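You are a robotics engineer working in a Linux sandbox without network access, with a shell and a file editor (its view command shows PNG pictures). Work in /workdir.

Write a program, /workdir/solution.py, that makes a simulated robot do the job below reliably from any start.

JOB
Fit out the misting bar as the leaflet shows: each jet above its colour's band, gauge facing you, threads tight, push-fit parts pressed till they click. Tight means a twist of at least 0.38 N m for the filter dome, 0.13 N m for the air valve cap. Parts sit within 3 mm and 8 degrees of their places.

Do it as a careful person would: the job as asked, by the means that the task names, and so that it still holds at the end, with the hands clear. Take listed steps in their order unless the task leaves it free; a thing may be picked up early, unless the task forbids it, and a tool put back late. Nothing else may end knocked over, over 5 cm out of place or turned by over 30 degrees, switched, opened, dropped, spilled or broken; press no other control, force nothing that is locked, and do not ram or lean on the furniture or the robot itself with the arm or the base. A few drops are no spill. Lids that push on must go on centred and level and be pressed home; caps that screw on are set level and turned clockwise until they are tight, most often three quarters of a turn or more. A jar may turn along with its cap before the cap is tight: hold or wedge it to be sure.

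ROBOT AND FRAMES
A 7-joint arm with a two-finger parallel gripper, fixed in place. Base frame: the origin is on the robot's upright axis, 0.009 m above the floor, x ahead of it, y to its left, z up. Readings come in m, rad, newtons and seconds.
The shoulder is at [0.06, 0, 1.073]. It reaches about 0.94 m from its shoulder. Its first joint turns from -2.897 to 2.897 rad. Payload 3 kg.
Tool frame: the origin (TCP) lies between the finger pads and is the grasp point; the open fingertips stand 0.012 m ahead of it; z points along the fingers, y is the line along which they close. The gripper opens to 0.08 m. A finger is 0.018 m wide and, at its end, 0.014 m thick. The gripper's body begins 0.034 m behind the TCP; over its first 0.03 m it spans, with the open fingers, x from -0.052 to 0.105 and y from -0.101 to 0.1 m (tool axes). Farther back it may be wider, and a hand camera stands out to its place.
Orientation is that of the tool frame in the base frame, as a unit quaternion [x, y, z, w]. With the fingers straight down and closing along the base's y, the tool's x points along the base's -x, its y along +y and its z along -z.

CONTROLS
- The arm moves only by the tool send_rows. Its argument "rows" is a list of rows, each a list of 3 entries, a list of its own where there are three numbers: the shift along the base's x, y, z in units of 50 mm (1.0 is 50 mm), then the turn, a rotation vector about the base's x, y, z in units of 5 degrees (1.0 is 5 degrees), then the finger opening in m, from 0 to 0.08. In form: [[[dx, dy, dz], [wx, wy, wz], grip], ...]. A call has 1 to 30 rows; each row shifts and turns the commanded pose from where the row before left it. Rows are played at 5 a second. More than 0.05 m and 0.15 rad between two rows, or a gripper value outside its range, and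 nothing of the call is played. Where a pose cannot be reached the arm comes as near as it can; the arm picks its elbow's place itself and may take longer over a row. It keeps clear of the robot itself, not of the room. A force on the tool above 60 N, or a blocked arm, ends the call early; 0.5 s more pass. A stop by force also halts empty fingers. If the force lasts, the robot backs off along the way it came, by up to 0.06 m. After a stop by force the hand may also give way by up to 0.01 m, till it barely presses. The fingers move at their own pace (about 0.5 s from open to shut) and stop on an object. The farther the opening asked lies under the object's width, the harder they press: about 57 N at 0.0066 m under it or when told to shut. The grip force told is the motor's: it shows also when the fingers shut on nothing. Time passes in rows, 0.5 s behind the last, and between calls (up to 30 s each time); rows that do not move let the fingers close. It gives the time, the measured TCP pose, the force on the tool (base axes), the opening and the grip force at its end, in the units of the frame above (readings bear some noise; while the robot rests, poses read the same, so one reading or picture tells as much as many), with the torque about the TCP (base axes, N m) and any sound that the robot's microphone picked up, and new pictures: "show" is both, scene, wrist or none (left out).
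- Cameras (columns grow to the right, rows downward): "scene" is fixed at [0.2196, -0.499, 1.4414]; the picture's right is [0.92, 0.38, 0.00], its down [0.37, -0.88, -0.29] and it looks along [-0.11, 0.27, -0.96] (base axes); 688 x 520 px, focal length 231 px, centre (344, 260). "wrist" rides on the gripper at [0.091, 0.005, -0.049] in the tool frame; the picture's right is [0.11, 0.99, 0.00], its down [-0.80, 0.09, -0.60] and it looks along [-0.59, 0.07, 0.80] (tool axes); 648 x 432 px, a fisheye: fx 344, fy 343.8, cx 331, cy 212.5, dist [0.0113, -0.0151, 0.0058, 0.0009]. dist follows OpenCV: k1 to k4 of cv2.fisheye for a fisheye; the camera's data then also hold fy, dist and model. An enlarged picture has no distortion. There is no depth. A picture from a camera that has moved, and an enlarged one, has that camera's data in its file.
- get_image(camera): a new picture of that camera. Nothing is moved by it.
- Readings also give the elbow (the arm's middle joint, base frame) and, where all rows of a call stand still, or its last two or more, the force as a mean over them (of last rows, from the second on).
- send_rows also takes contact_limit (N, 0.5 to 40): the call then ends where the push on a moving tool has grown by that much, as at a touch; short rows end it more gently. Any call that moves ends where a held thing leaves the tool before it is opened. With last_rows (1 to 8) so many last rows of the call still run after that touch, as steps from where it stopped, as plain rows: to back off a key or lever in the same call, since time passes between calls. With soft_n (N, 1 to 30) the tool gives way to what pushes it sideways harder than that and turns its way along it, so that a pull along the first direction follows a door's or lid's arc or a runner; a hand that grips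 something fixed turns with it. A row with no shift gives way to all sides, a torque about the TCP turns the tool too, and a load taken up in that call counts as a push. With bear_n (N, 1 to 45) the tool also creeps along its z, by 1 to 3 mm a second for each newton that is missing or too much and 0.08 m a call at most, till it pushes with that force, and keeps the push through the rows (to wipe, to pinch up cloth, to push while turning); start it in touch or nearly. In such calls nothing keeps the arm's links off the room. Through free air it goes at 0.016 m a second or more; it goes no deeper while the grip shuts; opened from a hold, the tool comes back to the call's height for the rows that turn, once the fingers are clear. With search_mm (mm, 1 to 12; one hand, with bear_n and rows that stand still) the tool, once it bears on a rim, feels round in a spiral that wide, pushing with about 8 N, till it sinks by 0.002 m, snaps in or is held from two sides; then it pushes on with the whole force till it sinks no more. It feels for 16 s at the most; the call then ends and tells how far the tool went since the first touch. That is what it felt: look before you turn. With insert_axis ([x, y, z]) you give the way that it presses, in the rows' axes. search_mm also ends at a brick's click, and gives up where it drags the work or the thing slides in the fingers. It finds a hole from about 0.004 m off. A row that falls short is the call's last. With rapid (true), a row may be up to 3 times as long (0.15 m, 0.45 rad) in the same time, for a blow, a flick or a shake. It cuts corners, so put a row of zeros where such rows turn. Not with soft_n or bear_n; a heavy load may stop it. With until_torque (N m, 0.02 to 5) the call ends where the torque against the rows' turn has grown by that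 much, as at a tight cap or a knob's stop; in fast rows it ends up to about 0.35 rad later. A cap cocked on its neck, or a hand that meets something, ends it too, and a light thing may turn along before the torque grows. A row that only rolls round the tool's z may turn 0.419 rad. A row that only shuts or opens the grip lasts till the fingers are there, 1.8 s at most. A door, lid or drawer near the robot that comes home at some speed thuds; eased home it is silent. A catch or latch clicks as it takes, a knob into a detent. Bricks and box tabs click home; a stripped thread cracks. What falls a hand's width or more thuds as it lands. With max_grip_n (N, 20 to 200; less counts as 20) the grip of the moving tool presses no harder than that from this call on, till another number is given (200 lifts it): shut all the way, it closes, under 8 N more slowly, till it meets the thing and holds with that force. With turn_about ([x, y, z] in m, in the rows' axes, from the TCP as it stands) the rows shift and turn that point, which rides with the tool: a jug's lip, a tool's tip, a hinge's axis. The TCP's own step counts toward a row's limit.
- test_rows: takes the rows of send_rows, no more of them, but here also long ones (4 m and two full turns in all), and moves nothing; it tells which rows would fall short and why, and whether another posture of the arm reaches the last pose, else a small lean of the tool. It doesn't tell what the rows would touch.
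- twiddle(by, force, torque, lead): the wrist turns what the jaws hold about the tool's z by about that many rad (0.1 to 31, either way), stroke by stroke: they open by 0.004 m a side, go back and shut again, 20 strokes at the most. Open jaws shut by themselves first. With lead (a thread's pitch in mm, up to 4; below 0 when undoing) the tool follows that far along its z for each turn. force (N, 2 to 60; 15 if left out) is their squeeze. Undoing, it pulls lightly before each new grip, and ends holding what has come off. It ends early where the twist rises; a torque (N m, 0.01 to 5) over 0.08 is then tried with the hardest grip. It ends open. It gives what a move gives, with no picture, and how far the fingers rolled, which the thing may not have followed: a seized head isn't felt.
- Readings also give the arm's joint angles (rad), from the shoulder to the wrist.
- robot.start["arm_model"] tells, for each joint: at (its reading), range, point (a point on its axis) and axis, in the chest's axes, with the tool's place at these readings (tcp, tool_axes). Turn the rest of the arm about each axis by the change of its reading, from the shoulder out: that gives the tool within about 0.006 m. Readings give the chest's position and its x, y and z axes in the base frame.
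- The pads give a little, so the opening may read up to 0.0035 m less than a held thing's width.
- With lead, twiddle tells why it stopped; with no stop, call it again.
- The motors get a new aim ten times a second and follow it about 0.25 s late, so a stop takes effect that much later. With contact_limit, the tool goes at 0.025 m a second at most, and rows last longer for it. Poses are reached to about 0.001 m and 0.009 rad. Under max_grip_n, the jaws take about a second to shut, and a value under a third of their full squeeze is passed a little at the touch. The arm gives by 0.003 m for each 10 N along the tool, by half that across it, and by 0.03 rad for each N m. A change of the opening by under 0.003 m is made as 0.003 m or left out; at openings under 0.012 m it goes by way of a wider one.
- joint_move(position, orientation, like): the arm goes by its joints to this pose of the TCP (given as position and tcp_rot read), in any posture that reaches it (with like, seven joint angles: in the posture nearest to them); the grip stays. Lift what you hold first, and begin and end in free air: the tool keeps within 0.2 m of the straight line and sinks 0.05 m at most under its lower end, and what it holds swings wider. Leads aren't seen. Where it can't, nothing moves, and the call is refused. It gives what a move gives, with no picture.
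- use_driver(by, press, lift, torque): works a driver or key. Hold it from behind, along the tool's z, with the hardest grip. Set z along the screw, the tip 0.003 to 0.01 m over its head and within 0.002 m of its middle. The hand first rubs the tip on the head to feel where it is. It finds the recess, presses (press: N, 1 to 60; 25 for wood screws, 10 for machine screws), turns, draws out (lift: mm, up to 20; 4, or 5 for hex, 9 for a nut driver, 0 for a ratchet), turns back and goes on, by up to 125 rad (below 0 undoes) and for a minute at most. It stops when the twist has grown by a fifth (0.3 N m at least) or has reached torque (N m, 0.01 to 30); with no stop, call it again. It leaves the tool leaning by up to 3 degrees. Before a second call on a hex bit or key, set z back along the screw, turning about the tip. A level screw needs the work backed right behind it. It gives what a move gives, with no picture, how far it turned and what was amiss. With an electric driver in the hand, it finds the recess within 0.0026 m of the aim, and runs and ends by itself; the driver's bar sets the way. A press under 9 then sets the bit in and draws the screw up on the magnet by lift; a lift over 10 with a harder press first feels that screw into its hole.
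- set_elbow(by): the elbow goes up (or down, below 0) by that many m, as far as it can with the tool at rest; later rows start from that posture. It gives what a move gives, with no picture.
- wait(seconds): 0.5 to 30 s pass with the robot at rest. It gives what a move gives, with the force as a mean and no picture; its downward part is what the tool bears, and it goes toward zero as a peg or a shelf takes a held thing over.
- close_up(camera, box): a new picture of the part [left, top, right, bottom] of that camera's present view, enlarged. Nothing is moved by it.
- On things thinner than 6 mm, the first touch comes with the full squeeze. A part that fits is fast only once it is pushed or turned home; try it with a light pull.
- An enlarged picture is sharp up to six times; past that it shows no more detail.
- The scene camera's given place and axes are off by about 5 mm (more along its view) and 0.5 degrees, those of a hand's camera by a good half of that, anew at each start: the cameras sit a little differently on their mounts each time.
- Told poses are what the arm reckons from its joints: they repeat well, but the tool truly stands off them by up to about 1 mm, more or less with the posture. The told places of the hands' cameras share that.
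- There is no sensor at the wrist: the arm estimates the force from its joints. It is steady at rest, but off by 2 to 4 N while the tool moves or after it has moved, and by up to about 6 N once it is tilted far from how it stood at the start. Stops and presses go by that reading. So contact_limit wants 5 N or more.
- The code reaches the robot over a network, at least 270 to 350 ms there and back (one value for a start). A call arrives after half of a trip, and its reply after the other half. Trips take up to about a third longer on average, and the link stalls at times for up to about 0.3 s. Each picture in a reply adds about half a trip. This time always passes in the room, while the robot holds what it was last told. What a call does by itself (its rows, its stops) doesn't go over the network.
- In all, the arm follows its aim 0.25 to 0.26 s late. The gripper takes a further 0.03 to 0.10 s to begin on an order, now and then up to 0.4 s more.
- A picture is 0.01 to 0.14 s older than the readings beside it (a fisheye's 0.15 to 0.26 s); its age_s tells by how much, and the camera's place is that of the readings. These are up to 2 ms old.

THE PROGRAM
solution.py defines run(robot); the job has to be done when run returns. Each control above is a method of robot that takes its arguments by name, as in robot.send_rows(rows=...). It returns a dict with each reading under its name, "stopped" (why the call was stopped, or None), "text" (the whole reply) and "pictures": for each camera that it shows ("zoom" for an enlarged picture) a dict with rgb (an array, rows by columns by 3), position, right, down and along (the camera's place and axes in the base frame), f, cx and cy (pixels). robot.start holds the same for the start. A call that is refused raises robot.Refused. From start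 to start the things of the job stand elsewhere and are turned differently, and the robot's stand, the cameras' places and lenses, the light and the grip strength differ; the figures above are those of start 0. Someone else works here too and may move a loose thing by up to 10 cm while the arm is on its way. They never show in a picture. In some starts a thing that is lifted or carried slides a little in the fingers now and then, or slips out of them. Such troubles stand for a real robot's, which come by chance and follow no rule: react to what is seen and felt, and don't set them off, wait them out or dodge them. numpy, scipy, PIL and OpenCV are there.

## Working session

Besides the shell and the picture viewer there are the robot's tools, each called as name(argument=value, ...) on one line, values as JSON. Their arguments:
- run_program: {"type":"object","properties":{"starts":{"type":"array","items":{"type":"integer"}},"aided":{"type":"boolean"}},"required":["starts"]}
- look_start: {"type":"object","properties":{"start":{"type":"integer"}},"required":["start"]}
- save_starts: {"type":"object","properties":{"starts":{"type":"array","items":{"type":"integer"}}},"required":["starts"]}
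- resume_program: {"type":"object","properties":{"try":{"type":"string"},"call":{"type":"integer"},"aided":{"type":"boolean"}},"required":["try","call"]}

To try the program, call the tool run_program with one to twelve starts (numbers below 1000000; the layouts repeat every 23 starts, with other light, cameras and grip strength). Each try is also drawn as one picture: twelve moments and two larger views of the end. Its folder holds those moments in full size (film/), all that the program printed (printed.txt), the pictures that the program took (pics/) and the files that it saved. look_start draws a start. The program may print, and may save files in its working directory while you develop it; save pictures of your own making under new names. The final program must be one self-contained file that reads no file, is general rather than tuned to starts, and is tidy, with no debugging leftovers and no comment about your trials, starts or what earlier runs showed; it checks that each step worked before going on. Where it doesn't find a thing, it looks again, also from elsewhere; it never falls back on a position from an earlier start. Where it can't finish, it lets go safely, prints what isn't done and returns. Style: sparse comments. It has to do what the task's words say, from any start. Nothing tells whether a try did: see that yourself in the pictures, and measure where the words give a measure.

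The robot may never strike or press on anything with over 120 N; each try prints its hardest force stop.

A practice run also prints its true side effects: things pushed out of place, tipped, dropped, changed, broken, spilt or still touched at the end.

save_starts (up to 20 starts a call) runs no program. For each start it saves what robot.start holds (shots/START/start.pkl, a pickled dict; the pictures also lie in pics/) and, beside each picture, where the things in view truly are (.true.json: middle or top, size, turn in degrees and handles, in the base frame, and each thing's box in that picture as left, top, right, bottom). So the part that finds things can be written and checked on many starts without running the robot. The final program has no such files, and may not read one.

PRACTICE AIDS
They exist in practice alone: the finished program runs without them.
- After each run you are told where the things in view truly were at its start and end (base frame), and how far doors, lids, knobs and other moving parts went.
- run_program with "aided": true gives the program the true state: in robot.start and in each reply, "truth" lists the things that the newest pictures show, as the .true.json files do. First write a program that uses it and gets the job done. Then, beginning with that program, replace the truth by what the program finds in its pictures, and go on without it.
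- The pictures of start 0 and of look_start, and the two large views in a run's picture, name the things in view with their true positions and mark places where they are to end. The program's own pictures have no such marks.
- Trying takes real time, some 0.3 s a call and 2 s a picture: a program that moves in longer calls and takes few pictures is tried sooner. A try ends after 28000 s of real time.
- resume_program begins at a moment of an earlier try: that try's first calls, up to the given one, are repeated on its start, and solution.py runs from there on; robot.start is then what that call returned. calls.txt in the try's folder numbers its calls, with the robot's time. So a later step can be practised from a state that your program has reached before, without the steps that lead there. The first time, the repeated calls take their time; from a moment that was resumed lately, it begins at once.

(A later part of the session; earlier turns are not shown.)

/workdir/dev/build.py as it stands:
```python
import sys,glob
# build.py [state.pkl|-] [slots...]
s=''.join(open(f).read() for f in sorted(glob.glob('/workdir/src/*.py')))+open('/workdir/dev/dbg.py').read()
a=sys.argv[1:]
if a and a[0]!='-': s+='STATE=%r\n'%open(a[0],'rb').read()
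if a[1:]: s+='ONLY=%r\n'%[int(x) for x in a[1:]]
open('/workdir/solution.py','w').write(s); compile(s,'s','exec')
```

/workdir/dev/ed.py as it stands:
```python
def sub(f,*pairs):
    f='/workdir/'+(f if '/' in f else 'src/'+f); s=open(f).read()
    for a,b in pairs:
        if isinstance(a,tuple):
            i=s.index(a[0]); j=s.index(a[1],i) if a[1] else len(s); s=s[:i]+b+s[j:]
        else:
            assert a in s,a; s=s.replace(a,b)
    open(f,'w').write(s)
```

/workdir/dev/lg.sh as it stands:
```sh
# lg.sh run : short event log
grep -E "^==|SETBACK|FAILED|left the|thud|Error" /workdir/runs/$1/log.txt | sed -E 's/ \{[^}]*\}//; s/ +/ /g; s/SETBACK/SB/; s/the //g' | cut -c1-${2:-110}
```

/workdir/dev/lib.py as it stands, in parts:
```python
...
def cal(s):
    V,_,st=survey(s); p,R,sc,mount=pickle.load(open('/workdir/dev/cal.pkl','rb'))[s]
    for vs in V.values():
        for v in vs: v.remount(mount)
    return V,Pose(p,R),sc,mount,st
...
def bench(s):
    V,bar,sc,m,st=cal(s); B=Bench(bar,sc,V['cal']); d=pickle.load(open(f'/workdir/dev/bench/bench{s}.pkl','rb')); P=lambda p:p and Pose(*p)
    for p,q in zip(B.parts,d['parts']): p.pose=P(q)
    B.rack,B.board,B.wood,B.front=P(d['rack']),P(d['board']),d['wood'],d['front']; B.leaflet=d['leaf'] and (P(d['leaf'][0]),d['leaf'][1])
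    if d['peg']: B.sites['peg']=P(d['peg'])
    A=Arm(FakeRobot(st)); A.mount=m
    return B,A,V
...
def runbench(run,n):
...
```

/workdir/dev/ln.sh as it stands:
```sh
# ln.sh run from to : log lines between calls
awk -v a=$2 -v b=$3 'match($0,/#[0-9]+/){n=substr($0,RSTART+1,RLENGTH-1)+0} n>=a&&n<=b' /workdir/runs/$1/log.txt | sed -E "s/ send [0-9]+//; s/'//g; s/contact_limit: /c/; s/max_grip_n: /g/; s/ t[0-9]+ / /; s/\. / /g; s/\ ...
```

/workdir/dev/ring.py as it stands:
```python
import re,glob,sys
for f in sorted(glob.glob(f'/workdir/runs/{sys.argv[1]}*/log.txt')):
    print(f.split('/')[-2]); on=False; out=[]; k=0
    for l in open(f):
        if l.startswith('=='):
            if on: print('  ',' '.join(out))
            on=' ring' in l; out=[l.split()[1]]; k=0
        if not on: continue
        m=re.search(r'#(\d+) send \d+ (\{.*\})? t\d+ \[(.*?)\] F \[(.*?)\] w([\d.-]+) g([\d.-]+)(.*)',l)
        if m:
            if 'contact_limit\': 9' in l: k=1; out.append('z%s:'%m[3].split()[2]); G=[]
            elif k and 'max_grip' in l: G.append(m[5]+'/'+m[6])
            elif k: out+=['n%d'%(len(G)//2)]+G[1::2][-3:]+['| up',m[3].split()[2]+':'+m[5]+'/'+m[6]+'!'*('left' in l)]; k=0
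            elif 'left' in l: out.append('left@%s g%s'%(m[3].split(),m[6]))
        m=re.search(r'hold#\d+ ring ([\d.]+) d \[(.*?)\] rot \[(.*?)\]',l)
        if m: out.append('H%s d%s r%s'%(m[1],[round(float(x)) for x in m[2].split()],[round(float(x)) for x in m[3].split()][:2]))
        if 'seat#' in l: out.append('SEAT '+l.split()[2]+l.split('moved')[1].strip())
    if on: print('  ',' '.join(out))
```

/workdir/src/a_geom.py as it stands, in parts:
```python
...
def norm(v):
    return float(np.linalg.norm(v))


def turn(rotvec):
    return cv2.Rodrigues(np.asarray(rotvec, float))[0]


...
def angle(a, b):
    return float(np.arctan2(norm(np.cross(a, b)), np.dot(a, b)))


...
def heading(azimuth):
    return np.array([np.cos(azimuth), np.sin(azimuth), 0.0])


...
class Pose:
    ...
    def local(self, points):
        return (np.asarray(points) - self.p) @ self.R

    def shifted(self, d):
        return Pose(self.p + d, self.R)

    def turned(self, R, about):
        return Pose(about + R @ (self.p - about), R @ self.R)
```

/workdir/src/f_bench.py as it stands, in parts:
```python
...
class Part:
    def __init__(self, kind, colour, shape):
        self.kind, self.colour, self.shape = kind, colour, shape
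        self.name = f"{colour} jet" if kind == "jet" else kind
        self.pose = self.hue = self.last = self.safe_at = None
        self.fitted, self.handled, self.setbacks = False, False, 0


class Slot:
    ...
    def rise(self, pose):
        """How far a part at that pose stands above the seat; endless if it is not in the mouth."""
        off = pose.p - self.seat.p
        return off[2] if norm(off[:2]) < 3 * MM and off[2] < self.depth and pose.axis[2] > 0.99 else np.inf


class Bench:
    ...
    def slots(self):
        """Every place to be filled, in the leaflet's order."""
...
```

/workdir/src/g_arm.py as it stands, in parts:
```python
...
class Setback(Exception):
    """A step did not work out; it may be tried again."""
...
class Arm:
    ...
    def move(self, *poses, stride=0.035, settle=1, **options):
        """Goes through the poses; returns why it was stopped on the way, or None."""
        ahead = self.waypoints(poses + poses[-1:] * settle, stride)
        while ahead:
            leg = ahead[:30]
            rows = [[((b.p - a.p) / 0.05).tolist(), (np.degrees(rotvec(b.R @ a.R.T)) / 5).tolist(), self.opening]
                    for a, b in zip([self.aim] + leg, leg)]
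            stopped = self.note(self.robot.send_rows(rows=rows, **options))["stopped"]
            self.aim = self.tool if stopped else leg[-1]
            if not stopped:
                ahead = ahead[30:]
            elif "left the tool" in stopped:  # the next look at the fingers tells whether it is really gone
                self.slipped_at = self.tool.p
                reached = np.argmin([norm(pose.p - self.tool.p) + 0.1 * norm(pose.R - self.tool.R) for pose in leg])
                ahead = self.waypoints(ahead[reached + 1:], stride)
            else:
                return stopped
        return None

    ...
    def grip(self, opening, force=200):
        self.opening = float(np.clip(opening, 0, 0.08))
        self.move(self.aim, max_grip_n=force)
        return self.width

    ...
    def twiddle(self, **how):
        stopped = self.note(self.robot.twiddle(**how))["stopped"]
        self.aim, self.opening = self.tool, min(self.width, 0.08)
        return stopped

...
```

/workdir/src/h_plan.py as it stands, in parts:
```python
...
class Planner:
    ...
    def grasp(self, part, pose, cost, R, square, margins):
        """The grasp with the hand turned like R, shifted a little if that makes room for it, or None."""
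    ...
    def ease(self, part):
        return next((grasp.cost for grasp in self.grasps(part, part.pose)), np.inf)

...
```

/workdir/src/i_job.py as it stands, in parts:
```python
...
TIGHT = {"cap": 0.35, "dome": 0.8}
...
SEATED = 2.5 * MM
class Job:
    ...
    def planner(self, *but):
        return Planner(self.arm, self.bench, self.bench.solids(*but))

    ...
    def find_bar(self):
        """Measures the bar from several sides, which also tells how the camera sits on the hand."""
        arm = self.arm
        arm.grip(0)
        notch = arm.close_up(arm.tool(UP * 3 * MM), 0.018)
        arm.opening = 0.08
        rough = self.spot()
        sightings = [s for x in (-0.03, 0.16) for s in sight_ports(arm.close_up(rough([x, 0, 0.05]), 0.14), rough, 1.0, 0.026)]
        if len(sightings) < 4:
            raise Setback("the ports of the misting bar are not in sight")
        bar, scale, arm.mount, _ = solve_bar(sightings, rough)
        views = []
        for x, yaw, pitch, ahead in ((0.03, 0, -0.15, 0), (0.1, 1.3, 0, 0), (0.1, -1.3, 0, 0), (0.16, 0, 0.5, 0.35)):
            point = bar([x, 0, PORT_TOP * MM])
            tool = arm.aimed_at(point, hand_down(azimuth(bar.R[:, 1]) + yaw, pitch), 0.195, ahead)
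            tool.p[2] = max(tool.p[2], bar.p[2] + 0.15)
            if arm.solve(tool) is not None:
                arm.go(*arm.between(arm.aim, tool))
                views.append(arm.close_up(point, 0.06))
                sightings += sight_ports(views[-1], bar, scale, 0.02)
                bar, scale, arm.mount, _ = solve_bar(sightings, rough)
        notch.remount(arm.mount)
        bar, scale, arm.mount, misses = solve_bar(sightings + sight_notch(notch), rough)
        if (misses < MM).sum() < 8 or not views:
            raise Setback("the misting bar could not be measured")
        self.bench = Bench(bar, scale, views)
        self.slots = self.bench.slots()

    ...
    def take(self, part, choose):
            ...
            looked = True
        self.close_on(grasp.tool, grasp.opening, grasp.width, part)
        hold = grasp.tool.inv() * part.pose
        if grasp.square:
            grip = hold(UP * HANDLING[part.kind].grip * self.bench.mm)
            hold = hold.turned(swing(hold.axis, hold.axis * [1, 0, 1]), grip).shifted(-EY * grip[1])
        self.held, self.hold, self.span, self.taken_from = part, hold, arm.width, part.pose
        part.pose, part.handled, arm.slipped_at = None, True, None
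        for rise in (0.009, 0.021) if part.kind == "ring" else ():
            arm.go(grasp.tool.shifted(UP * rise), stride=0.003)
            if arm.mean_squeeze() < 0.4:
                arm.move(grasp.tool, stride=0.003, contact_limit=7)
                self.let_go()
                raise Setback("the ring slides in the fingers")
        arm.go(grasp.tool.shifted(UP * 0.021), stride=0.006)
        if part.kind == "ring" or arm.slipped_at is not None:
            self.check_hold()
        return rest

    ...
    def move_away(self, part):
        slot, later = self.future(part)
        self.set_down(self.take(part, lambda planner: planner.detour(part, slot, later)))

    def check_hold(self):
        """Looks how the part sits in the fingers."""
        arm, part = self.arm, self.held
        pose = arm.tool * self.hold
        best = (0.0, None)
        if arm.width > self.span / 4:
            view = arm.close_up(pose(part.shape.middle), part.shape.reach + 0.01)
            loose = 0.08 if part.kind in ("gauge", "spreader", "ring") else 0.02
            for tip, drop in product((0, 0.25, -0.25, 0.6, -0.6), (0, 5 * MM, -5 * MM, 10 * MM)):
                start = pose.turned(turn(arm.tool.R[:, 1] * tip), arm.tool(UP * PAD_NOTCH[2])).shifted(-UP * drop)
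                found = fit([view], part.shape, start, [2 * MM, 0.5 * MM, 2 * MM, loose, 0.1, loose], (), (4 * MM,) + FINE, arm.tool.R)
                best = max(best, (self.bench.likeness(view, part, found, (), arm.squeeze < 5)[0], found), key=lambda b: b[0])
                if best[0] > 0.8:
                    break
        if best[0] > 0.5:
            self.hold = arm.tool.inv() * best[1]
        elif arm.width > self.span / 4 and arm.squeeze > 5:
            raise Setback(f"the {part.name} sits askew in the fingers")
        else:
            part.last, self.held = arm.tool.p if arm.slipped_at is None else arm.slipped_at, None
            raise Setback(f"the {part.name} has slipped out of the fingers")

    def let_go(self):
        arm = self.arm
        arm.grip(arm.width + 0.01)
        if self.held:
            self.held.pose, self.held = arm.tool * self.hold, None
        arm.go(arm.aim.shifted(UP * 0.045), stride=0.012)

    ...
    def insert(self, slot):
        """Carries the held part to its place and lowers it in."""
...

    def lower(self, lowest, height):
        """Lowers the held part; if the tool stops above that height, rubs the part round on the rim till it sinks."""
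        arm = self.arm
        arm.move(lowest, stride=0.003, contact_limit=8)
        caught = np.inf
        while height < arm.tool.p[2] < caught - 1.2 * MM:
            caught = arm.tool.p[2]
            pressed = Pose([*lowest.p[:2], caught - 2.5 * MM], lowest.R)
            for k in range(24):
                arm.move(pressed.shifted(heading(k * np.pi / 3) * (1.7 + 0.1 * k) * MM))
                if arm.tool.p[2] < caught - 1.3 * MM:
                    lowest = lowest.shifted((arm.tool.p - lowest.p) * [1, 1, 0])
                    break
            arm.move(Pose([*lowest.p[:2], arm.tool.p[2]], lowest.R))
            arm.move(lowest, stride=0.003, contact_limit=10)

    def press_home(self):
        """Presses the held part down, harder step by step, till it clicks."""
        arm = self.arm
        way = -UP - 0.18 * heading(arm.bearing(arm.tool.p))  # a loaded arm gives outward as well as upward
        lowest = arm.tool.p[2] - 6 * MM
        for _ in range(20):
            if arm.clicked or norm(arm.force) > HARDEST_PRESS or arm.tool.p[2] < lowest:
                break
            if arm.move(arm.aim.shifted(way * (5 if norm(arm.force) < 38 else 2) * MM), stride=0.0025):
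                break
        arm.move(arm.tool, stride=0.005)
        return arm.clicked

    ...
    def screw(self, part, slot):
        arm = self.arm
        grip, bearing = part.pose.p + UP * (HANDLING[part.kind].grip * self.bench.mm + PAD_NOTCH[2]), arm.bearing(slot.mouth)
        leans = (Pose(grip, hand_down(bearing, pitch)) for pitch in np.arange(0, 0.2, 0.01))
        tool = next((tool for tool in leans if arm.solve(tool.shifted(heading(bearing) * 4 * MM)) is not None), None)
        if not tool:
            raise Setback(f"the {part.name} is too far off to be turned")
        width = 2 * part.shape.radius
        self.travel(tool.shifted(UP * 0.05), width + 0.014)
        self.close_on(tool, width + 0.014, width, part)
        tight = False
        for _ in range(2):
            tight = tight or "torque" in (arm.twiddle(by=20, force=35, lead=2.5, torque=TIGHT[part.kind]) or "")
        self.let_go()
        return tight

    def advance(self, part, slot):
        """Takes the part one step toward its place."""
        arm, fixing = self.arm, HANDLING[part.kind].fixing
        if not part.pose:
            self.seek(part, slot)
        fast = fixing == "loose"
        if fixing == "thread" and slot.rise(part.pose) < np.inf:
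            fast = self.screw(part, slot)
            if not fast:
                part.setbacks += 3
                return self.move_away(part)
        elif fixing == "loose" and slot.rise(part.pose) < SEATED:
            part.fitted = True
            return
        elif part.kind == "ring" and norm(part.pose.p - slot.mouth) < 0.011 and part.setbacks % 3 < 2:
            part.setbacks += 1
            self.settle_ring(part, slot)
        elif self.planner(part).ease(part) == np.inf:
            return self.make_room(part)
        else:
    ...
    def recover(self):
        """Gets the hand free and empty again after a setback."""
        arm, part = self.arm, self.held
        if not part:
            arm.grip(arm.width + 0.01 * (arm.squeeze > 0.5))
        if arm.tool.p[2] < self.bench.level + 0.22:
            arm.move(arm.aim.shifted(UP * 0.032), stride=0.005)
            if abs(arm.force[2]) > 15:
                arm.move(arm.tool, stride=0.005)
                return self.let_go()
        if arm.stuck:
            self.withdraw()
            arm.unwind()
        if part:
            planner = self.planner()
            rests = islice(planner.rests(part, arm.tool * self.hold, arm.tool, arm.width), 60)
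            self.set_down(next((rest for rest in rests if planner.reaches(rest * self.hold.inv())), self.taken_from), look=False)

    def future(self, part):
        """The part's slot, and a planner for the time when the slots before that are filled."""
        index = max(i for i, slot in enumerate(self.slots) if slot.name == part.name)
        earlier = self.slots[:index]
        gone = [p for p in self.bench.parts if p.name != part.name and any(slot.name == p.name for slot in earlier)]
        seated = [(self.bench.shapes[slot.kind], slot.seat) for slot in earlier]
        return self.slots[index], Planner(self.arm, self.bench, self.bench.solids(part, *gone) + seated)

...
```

```bash
cd /workdir; grep -nE "^ *(287|288|289|290)\b" runs/035_start14/calls.txt | cut -c1-700; grep -E "#(27[0-9]|28[0-9]|29[0-3]) " runs/035_start14/log.txt | cut -c1-200; grep "mouth#2[78]" runs/035_start14/log.txt
```

```text
287:287 714.3 s close_up
288:288 719.0 s send_rows
289:289 721.4 s send_rows
290:290 722.6 s send_rows
  #270 send 3  t683 [ 396.7 -228.2   43.7] F [-3.  1. -0.] w23.7 g0.1   
  #271 send 7 {'contact_limit': 9} t685 [ 396.9 -228.4   16.1] F [-4.  2.  1.] w23.7 g0.0   
  #272 send 2 {'max_grip_n': 200} t686 [ 396.9 -228.3   16.3] F [-4.  3.  1.] w14.5 g42.1   
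  #273 send 6  t688 [ 397.1 -228.1   37.2] F [-3.  2. -1.] w14.5 g41.6   
  #274 send 30  t695 [ 58.3 -42.9 153.2] F [-0.  1.  1.] w14.5 g42.1   
  #275 send 8  t698 [ -4.2  -8.7 142. ] F [1. 0. 1.] w14.5 g41.8   
 hold#276 blue jet 0.97 d [0.63 0.33 0.71] rot [-0.03 -0.35  0.04] grip [-4.18  0.33  8.3 ]
 mouth#277 [ 0.08 -0.42  0.36] q [-0.07  0.62  0.72  2.   -2.18  0.52  2.07]
  #278 send 3  t700 [ -2.2  -9.8 141.3] F [ 2. -0.  0.] w14.5 g41.8   
  #279 send 6 {'contact_limit': 8} t702 [ -2.   -9.  129.4] F [1. 1. 4.] w14.5 g41.9   
  #280 send 4  t704 [ -1.9  -9.5 129.3] F [ 0.  4. 15.] w14.5 g41.8   
  #281 send 4  t705 [ -2.   -9.6 129.2] F [ 1.  5. 26.] w14.5 g42.0   
  #282 send 4  t707 [ -1.9  -9.7 128.9] F [ 2.  4. 37.] w14.5 g42.1   
  #283 send 4  t709 [ -2.1 -10.3 123.1] F [ 2.  6. 37.] w14.5 g41.3  snap 
  #284 send 5  t711 [ -1.6  -9.9 122.2] F [ 1.  1. -1.] w14.5 g42.0   
  #285 send 2 {'max_grip_n': 200} t712 [ -1.6 -10.  123.6] F [1. 0. 0.] w24.6 g0.2   
  #286 send 6  t714 [ -1.5 -10.7 167.5] F [ 0.  0. -1.] w24.6 g0.1   
 seat#287 blue jet 0.95 [  0.7  -0.1 109.8] tilt 0.2 az -72 moved [ 0.7 -0.1  0.9]
== #287 slot 11 orange jet [ 276.9 -217.7    8. ] tilt 90.0 az -57
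  #288 send 30  t719 [ 162.6 -137.   171.5] F [-1.  2.  1.] w44.6 g0.1   
  #289 send 4  t721 [ 163.2 -137.   113.8] F [0. 0. 1.] w44.6 g0.1   
  #290 send 2 {'max_grip_n': 200} t723 [ 163.1 -137.   113.8] F [0. 0. 1.] w44.6 g0.0   
  #291 send 8  t725 [ 162.1 -136.8  145.6] F [ 0.  1. -1.] w44.6 g0.0   
  #292 send 22  t731 [   7.1 -195.4  329.5] F [0. 2. 0.] w44.6 g0.0   
  #293 join 0 {'position': [0.4484, 0.2826, 1.0778], 'like': [0.6266858455392093, -0.20826822332473585, 0.0007036692398601735, 2.2869711013791054, 0.005844874570748912, 1.059071703322178, 0.0007555811
== #293 slot 11 orange jet [ 276.9 -217.7    8. ] tilt 90.0 az -57
 mouth#277 [ 0.08 -0.42  0.36] q [-0.07  0.62  0.72  2.   -2.18  0.52  2.07]
```

```bash
cd /workdir; sh dev/ln.sh 035_start11 78 97 | cut -c1-120; python dev/ring.py 035 | cut -c1-420
```

```text
 #78 wait 0 {seconds: 0.5} [-300.4 -141.3 28.4] F [-0 -1 0] w50.4 g1.0 
 #79 wait 0 {seconds: 0.5} [-300.4 -141.3 28.4] F [ 0 -1 0] w50.4 g0.9 
 #80 [-300.4 -141.4 37.6] F [ 1 1 -1] w50.4 g1.0 
 #81 wait 0 {seconds: 0.5} [-300.5 -141.5 37.5] F [ 1 1 -1] w50.4 g1.2 
 #82 wait 0 {seconds: 0.5} [-300.5 -141.5 37.5] F [ 1 1 -1] w50.4 g1.1 
 #83 wait 0 {seconds: 0.5} [-300.5 -141.5 37.5] F [ 1 1 -1] w50.4 g1.2 
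 #84 [-299.8 -140.9 49.6] F [ 0 0 -0] w50.1 g0.1 
 #85 wait 0 {seconds: 0.5} [-299.8 -140.9 49.5] F [-0 0 -0] w50.1 g0.0 
 #86 wait 0 {seconds: 0.5} [-299.8 -140.9 49.5] F [ 0 0 -0] w50.1 g0.0 
 #87 wait 0 {seconds: 0.5} [-299.8 -140.9 49.5] F [-0 0 -0] w50.1 g0.0 
 #88 {c7} [-300.4 -140.8 29.1] F [1 2 2] w50.1 g0.1 
 #89 {g200} [-300.1 -141.3 28.3] F [1 1 2] w60.3 g0.1 
 #90 [-300.2 -140.4 73.2] F [0 1 0] w60.3 g0.1 
SB advance ring slides in fingers
 #91 {g200} [-300.2 -140.4 73 ] F [ 0 1 -0] w60.3 g0.1 
 #92 [-300.4 -140.7 106 ] F [-0 0 -0] w60.3 g0.0 
== #92 slot 1 ring [-300 -141.3 23.9] tilt 0.6 az 165
 #93 [-299.6 -141.6 74.5] F [-0 -0 1] w67.2 g0.0 
SB sight ring is not where it was expected
 sight#94 ring 0.34 [-301.9 -137.3 19 ] tilt 12.7 az -161 moved [-1.9 4 -4.9]
 #95 {g200} [-299.7 -141.7 74.5] F [-0 -0 1] w67.2 g0.1 
 #96 [-299.9 -141.4 107.1] F [-1 1 0] w67.2 g0.0 
== #96 slot 1 ring None
 #97 [-331.2 -132.3 243.9] F [ 1 -0 0] w80.1 g0.3 
035_start1
   #49 z28.7: n12 50.6/0.1 50.2/3.8 50.4/1.2 | up 37.8:50.4/0.9 H0.96 d[-1, 0, 0] r[0, 0] H0.96 d[0, 0, 0] r[0, 0] SEAT 0.99[ 0.  -0.1  0.2]
035_start10
   #60 z28.1: n12 48.4/0.1 48.1/3.6 48.3/0.6 | up 37.4:48.3/1.0 H0.96 d[0, 0, 1] r[0, 0] H0.96 d[0, 0, 0] r[0, 0] SEAT 0.99[ 0.2 -0.8  4.8]
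   #110 z67.1: n2 53.0/0.3 60.0/0.0 | up 112.2:60.0/0.1 z67.2: n2 53.0/0.0 60.0/0.0 | up 111.9:60.0/0.1 SEAT 0.99[ 0.3 -0.7  4.3]
   #131 z66.8: n2 53.0/0.0 60.0/0.1 | up 111.8:60.0/0.0 z67.2: n2 53.0/0.0 60.0/0.0 | up 111.4:60.0/0.0 SEAT 0.93[-0.5 -0.2 -1. ]
035_start11
   #60 z28.4: n4 51.0/0.1 51.0/0.1 50.4/1.1 | up 37.6:50.4/1.0
   #92
   #96
   #169
   #226
   #287
   #364
035_start14
   #59 z28.9: n10 49.9/0.1 49.9/0.0 49.2/1.7 | up 37.7:49.0/0.6 H0.97 d[0, 0, 2] r[0, 0] H0.96 d[0, 0, 0] r[0, 0] SEAT 0.93[-0.2 -0.1 -0.8]
035_start15
   #51 z29.6: n27 53.1/0.3 53.1/2.4 53.1/0.8 | up 38.4:53.1/0.1 H0.95 d[0, 0, 0] r[0, 0] H0.95 d[0, 0, 0] r[0, 0] SEAT 0.84[ 0.9  0.4 -2.8]
035_start16
   #47 z30.2: n15 56.6/0.1 56.2/4.9 56.6/1.0 | up 39.2:56.2/1.0
   #97 z33.6: n6 57.3/0.1 56.9/4.4 56.9/1.5 | up 42.8:56.9/2.0
   #131 z33.4: n1 56.9/0.7 | up 41.9:56.9/1.3 H0.95 d[-1, -1, 3] r[0, 0] H0.93 d[0, 1, 0] r[0, 0] SEAT 0.99[-0.4 -0.2 -0.6]
035_start6
   #59 z28.: n7 49.6/0.1 49.0/2.2 49.1/0.7 | up 37.:49.1/0.8 H0.96 d[0, 0, 1] r[-1, -3] H0.95 d[0, 0, 0] r[0, 0] SEAT 0.98[ 0.5  0.3 -1.1]
035_start9
   #47 z29.8: n13 53.3/0.1 53.3/4.6 53.3/1.6 | up 39.2:53.3/1.2 H0.95 d[0, 0, 3] r[0, 0] H0.94 d[0, 0, 0] r[0, 0] SEAT 0.97[ 0.6  0.3 -0.7]
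```

```bash
cd /workdir; sh dev/ln.sh 035_start16 82 101 | grep -v wait | cut -c1-120;  sh dev/ln.sh 035_start16 117 150 | grep -v wait | cut -c1-120
```

```text
 #85 [-178.5 -229.9 39.2] F [ 1 -0 -1] w56.2 g1.0 
 #89 [-178.3 -229.9 51.2] F [ 1 -0 -1] w56.2 g0.1 
 #93 {c7} [-179.4 -230.7 35.5] F [-1 0 2] w56.2 g0.1 TOUCH 
 #94 {g200} [-178.6 -231 33.5] F [-1 0 2] w66.3 g0.0 
 #95 [-178.6 -231.2 78.5] F [ 2 0 -2] w66.3 g0.1 
SB advance ring slides in fingers
 #96 {g200} [-178.6 -231.2 78.4] F [ 2 0 -2] w66.3 g0.2 
 #97 [-178.8 -231.3 110.4] F [ 2 -0 -1] w66.3 g0.0 
== #97 slot 1 ring [-178.6 -231.1 29.6] tilt 0.5 az 92
 #98 [-179 -230.6 80.6] F [ 1 -2 1] w73.3 g0.1 
 sight#99 ring 0.87 [-180.9 -231.5 29.5] tilt 25.6 az -138 moved [-2.3 -0.4 -0.1]
 #100 [-181.7 -232.3 80.5] F [1 0 0] w73.3 g0.0 
 sight#101 ring 0.93 [-180.7 -231.5 29.4] tilt 26.1 az -137 moved [ 0.2 0 -0.1]
 #119 [-182.5 -232.9 42.8] F [ 2 -1 -0] w56.9 g2.0 
 #123 [-182.4 -233.1 55.2] F [ 2 -1 -1] w56.9 g0.0 
 #127 {c7} [-182.8 -233.2 46.3] F [ 2 -1 0] w56.9 g0.0 TOUCH 
 #128 {g200} [-182.8 -233.2 46.3] F [ 2 -1 -0] w67.1 g0.0 
 #129 [-181.8 -233 91.3] F [2 1 0] w67.1 g0.1 
SB advance ring slides in fingers
 #130 {g200} [-181.8 -233 91.2] F [ 2 1 -0] w67.1 g0.1 
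 #131 [-181.9 -232.9 123.2] F [ 1 0 -1] w67.1 g0.1 
== #131 slot 1 ring [-181.6 -232 41.7] tilt 26.4 az -137
 #132 [-167.2 -217.6 103 ] F [ 2 -1 0] w44.9 g0.1 
 sight#133 ring 0.87 [-180.8 -231.2 29.7] tilt 25.7 az -137 moved [ 0.8 0.8 -12 ]
 #134 [-181.9 -233 80.6] F [-0 1 -0] w72.9 g0.1 
 sight#135 ring 0.92 [-181.2 -231.5 29.3] tilt 26.1 az -137 moved [-0.4 -0.3 -0.4]
 #136 [-181.9 -232.7 68.5] F [ 2 -1 1] w72.9 g0.1 
 #137 {c9} [-182.1 -232.8 33.4] F [0 1 0] w72.9 g0.0 
 #138 {g200} [-182.1 -232.8 33.5] F [0 1 0] w62.0 g0.0 
 #139 {g200} [-182.1 -232.8 33.5] F [0 1 0] w56.9 g0.7 
 #143 [-182 -232.8 41.9] F [ 0 0 -4] w56.9 g1.3 
 #147 [-182.3 -232.8 54.5] F [ 2 2 -2] w56.9 g1.3 
```

```bash
cd /workdir; cat > /tmp/e1.py <<'EOF'
import sys; sys.path.insert(0,'/workdir/dev')
from ed import sub
sub('i_job.py',
(('        for rise in (0.009, 0.021) if part.kind == "ring"','        if part.kind == "ring" or arm.slipped_at'),
'''        if arm.move(grasp.tool.shifted(UP * 0.024), stride=0.003 if part.kind == "ring" else 0.005, contact_limit=40):
            raise Setback(f"the {part.name} does not come up")
'''),
(('        else:\n            part.last, self.held = arm.tool.p if','    def let_go'),
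'''        else:
            self.write_off()
            raise Setback(f"the {part.name} has slipped out of the fingers")

    def write_off(self):
        arm = self.arm
        self.held.last, self.held = arm.tool.p if arm.slipped_at is None else arm.slipped_at, None

'''),
(('    def lower(self','    def press_home'),
'''    def lower(self, lowest, height):
        """Lowers the held part; if the tool stops above that height, rubs the part round on the rim till it sinks."""
        arm, twist = self.arm, 0.22 * (self.held.kind == "cartridge")
        arm.move(lowest, stride=0.003, contact_limit=8)
        caught = np.inf
        while height < arm.tool.p[2] < caught - 1.2 * MM:
            caught = arm.tool.p[2]
            pressed = Pose([*lowest.p[:2], caught - 2.5 * MM], lowest.R)
            for k in range(24):
                rubbed = pressed.turned(turn(UP * twist * np.sin(0.7 * k)), (pressed * self.hold).p)
                arm.move(rubbed.shifted(heading(k * np.pi / 3) * (1.7 + 0.1 * k) * MM))
                if arm.tool.p[2] < caught - 1.3 * MM:
                    lowest = Pose([*arm.tool.p[:2], lowest.p[2]], rubbed.R)
                    break
            arm.move(Pose([*lowest.p[:2], arm.tool.p[2]], lowest.R))
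            arm.move(lowest, stride=0.003, contact_limit=10)

'''),
(('        tight = False\n','    def advance'),
'''        stopped = arm.twiddle(by=20, force=35, lead=2.5, torque=TIGHT[part.kind])
        self.let_go()
        return "torque" in (stopped or "")

'''),
('''            fast = self.screw(part, slot)
            if not fast:
                part.setbacks += 3
                return self.move_away(part)
''','''            if part.turnings and slot.rise(part.pose) > 2 * SEATED:  # the thread has not taken
                part.turnings, part.setbacks = 0, part.setbacks + 3
                return self.move_away(part)
            fast = self.screw(part, slot)
            part.turnings += 1
'''),
(('        arm, part = self.arm, self.held\n        if not part:\n            arm.grip(arm.width + 0.01 *','        if arm.stuck'),
'''        arm = self.arm
        if self.held and arm.width < self.span / 4:
            self.write_off()
        part = self.held
        arm.move(arm.tool, stride=0.005)
        if not part:
            arm.grip(arm.width + 0.01 * (arm.squeeze > 0.5))
        if arm.tool.p[2] < self.bench.level + 0.22 and arm.move(arm.aim.shifted(UP * 0.032), stride=0.005, contact_limit=20):
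            arm.move(arm.tool, stride=0.005)
            return self.let_go()
'''))
sub('f_bench.py',('self.fitted, self.handled, self.setbacks = False, False, 0','self.fitted = self.handled = False\n        self.setbacks = self.turnings = 0'))
sub('g_arm.py',
('''            self.aim = self.tool if stopped else leg[-1]
''','''            if ahead[30:] and norm(self.tool.p - leg[-1].p) > 0.02:
                stopped = stopped or "out of reach"
            self.aim = self.tool if stopped else leg[-1]
'''))
EOF
python /tmp/e1.py; python dev/build.py runs/035_start10/s152.pkl 2 3 4
cat > /tmp/t.py <<'EOF'
import sys; sys.path.insert(0,'/workdir/dev')
from lib import *
for n in (37,271,319,335,474,515,532):
    B,A=runbench('035_start15',n)
    for p in B.parts:
        if p.kind=='spreader' and not p.fitted and p.pose and B.bar.local(p.pose.p)[1]>0:
            J=Job.__new__(Job); J.arm,J.bench,J.slots=A,B,B.slots()
            print(n,B.bar.local(p.pose.p),np.degrees(angle(p.pose.axis,UP)),norm(p.pose.p-A.shoulder),J.planner(p).ease(p),J.future(p)[1].ease(p))
EOF
python /tmp/t.py
```

```text
37 [ 0.2416  0.095  -0.0003] 1.1159938646112104 0.8622162515337733 0.5235510519850686 0.5235510519850686
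271 [ 0.2416  0.095  -0.0003] 1.1159938646112104 0.8622162515337733 0.5235510519850686 0.5235510519850686
319 [ 0.2416  0.095  -0.0003] 1.1159938646112104 0.8622162515337733 0.5235510519850686 0.5235510519850686
335 [ 0.2416  0.095  -0.0003] 1.1159938646112104 0.8622162515337733 0.5235510519850686 0.5235510519850686
474 [ 0.2416  0.095  -0.0003] 1.1159938646112104 0.8622162515337733 0.5235510519850686 0.5235510519850686
515 [ 0.2416  0.095  -0.0003] 1.1159938646112104 0.8622162515337733 0.5235510519850686 0.5235510519850686
532 [ 0.2416  0.095  -0.0003] 1.1159938646112104 0.8622162515337733 inf 2.177831457426366
```

resume_program(try="035_start10", call=152)

```text
start 10: the program ran to its end; ended at 564 s after 65 calls; force stops 0; side effects: none; picture: runs/037_start10/film.png
truly, at the start (base frame, m): seal ring middle [0.339, 0.692, 0.757], turned -79.0 degrees; valve float middle [0.556, 0.017, 0.748], turned -149.0 degrees; mesh cartridge middle [0.401, 0.367, 0.759], turned -10.0 degrees; filter dome middle [0.423, 0.761, 0.755], turned -36.0 degrees; air valve cap middle [0.712, 0.201, 0.743], turned 169.0 degrees; small pressure gauge middle [0.409, 0.549, 0.742], turned -38.0 degrees; mist riser middle [0.479, 0.32, 0.773], turned -65.0 degrees; mist riser middle [0.503, 0.27, 0.773], turned -65.0 degrees; mist riser middle [0.526, 0.219, 0.773], turned -65.0 degrees; mist riser middle [0.549, 0.169, 0.773], turned -65.0 degrees; blue jet middle [0.383, 0.168, 0.739], turned 102.0 degrees; orange jet middle [0.337, 0.522, 0.739], turned 51.0 degrees; green jet middle [0.594, 0.301, 0.747], turned 107.0 degrees; red jet middle [0.49, 0.374, 0.74], turned 27.0 degrees; mist spreader middle [0.354, 0.305, 0.74], turned 58.0 degrees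; mist spreader middle [0.518, 0.512, 0.74], turned -52.0 degrees
truly, at the end (base frame, m): seal ring middle [0.557, 0.616, 0.787], turned -115.0 degrees; filter dome middle [0.558, 0.616, 0.819], turned -111.0 degrees; air valve cap middle [0.636, 0.26, 0.806], turned -161.0 degrees; small pressure gauge middle [0.409, 0.549, 0.742], turned -38.0 degrees; mist riser middle [0.479, 0.32, 0.773], turned -65.0 degrees; mist riser middle [0.503, 0.27, 0.773], turned -65.0 degrees; mist riser middle [0.526, 0.219, 0.773], turned -65.0 degrees; mist riser middle [0.549, 0.169, 0.773], turned -65.0 degrees; blue jet middle [0.383, 0.168, 0.739], turned 102.0 degrees; orange jet middle [0.337, 0.522, 0.739], turned 51.0 degrees; green jet middle [0.644, 0.161, 0.74], turned 47.0 degrees; red jet middle [0.49, 0.374, 0.74], turned 27.0 degrees; mist spreader middle [0.354, 0.305, 0.74], turned 58.0 degrees; mist spreader middle [0.518, 0.512, 0.74], turned -52.0 degrees; mist spreader middle [0.375, 0.255, 0.74], turned 138.0 degrees; mist spreader middle [0.505, 0.429, 0.74], turned -123.0 degrees
```

```bash
cd /workdir; sh dev/ln.sh 037_start10 8 26 | cut -c1-120; sh dev/lg.sh 037_start10; cat > /tmp/e1.py <<'EOF'
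import sys; sys.path.insert(0,'/workdir/dev')
from ed import sub
sub('i_job.py',('seated = [(self.bench.shapes[slot.kind], slot.seat) for slot in earlier]','seated = [(self.bench.shapes[slot.kind], slot.seat.shifted(UP * 5 * MM)) for slot in earlier]'))
EOF
python /tmp/e1.py; python dev/build.py
```

```text
 #8 [-124.8 0.8 122.9] F [ 0 -1 1] w27.1 g27.3 
 hold#9 cartridge 0.90 d [-0.11 -0.12 0.44] rot [ 0.13 -0.3 0 ] grip [-0.11 -0.12 -0.34]
 mouth#10 [ 0.04 -0.52 0.45] q [ 0.88 1.11 0.02 0.87 -0.02 1.16 -0.05]
 #11 [-124.4 -0.5 120.7] F [-0 -0 1] w27.1 g27.8 
 #12 {c8} [-124.1 -0.8 113.8] F [-1 -1 2] w27.1 g28.1 TOUCH 
 #13 [-124.7 -0 113.9] F [ 1 -4 7] w27.1 g26.8 
 #14 [-124.9 0.8 110.7] F [ 2 -3 1] w27.1 g27.7 
 #15 [-124.9 0.7 111 ] F [ 1 -2 1] w27.1 g27.9 
 #16 {c10} [-125.1 0.9 107.9] F [ 2 -4 4] w27.1 g27.8 
 lowered#16: calls 5 tool-lowest [-0.5 1.6 0.4] allowed 1.5 lean 0
 #17 {g200} [-125 0.8 107.8] F [ 0 -2 1] w37.1 g0.1 
 #18 [-125.4 0.8 152.2] F [-1 -0 -1] w37.1 g0.0 
 seat#19 cartridge 0.86 [-124.8 -0 56 ] tilt 0.4 az 22 moved [-0.1 -0 0.6]
FILLED cartridge
== #19 slot 3 cap [312.3 63.4 -2.1] tilt 1.3 az -50
 #20 [312.4 63.3 56.8] F [ 0 -2 1] w51.2 g0.1 
 sight#21 cap 0.99 [313.7 63 -0.1] tilt 0.3 az -44 moved [ 1.4 -0.4 2 ]
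 #22 [313.7 62.7 44.4] F [-0 -3 -0] w51.2 g0.1 
 #23 {c9} [313.3 62.9 14.8] F [-0 -0 1] w51.2 g0.0 
 #24 {g40} [313.3 62.8 14.8] F [-0 -0 1] w34.7 g38.8 
 #25 {c40} [313.9 63.1 39 ] F [ 1 -1 -0] w34.7 g38.4 
 #26 [239.7 0.5 93.2] F [ 0 -1 1] w34.7 g38.3 
== #1 slot 2 cartridge [ 85.3 -206.4 0.7] tilt 0.1 az -151
== #19 slot 3 cap [312.3 63.4 -2.1] tilt 1.3 az -50
== #33 slot 3 cap [240.6 0.2 68.3] tilt 0.6 az -21
== #41 slot 4 dome [-314.6 -79.3 22.5] tilt 86.9 az -49
== #57 slot 4 dome [-124.6 -0.4 63. ] tilt 0.6 az 131
```

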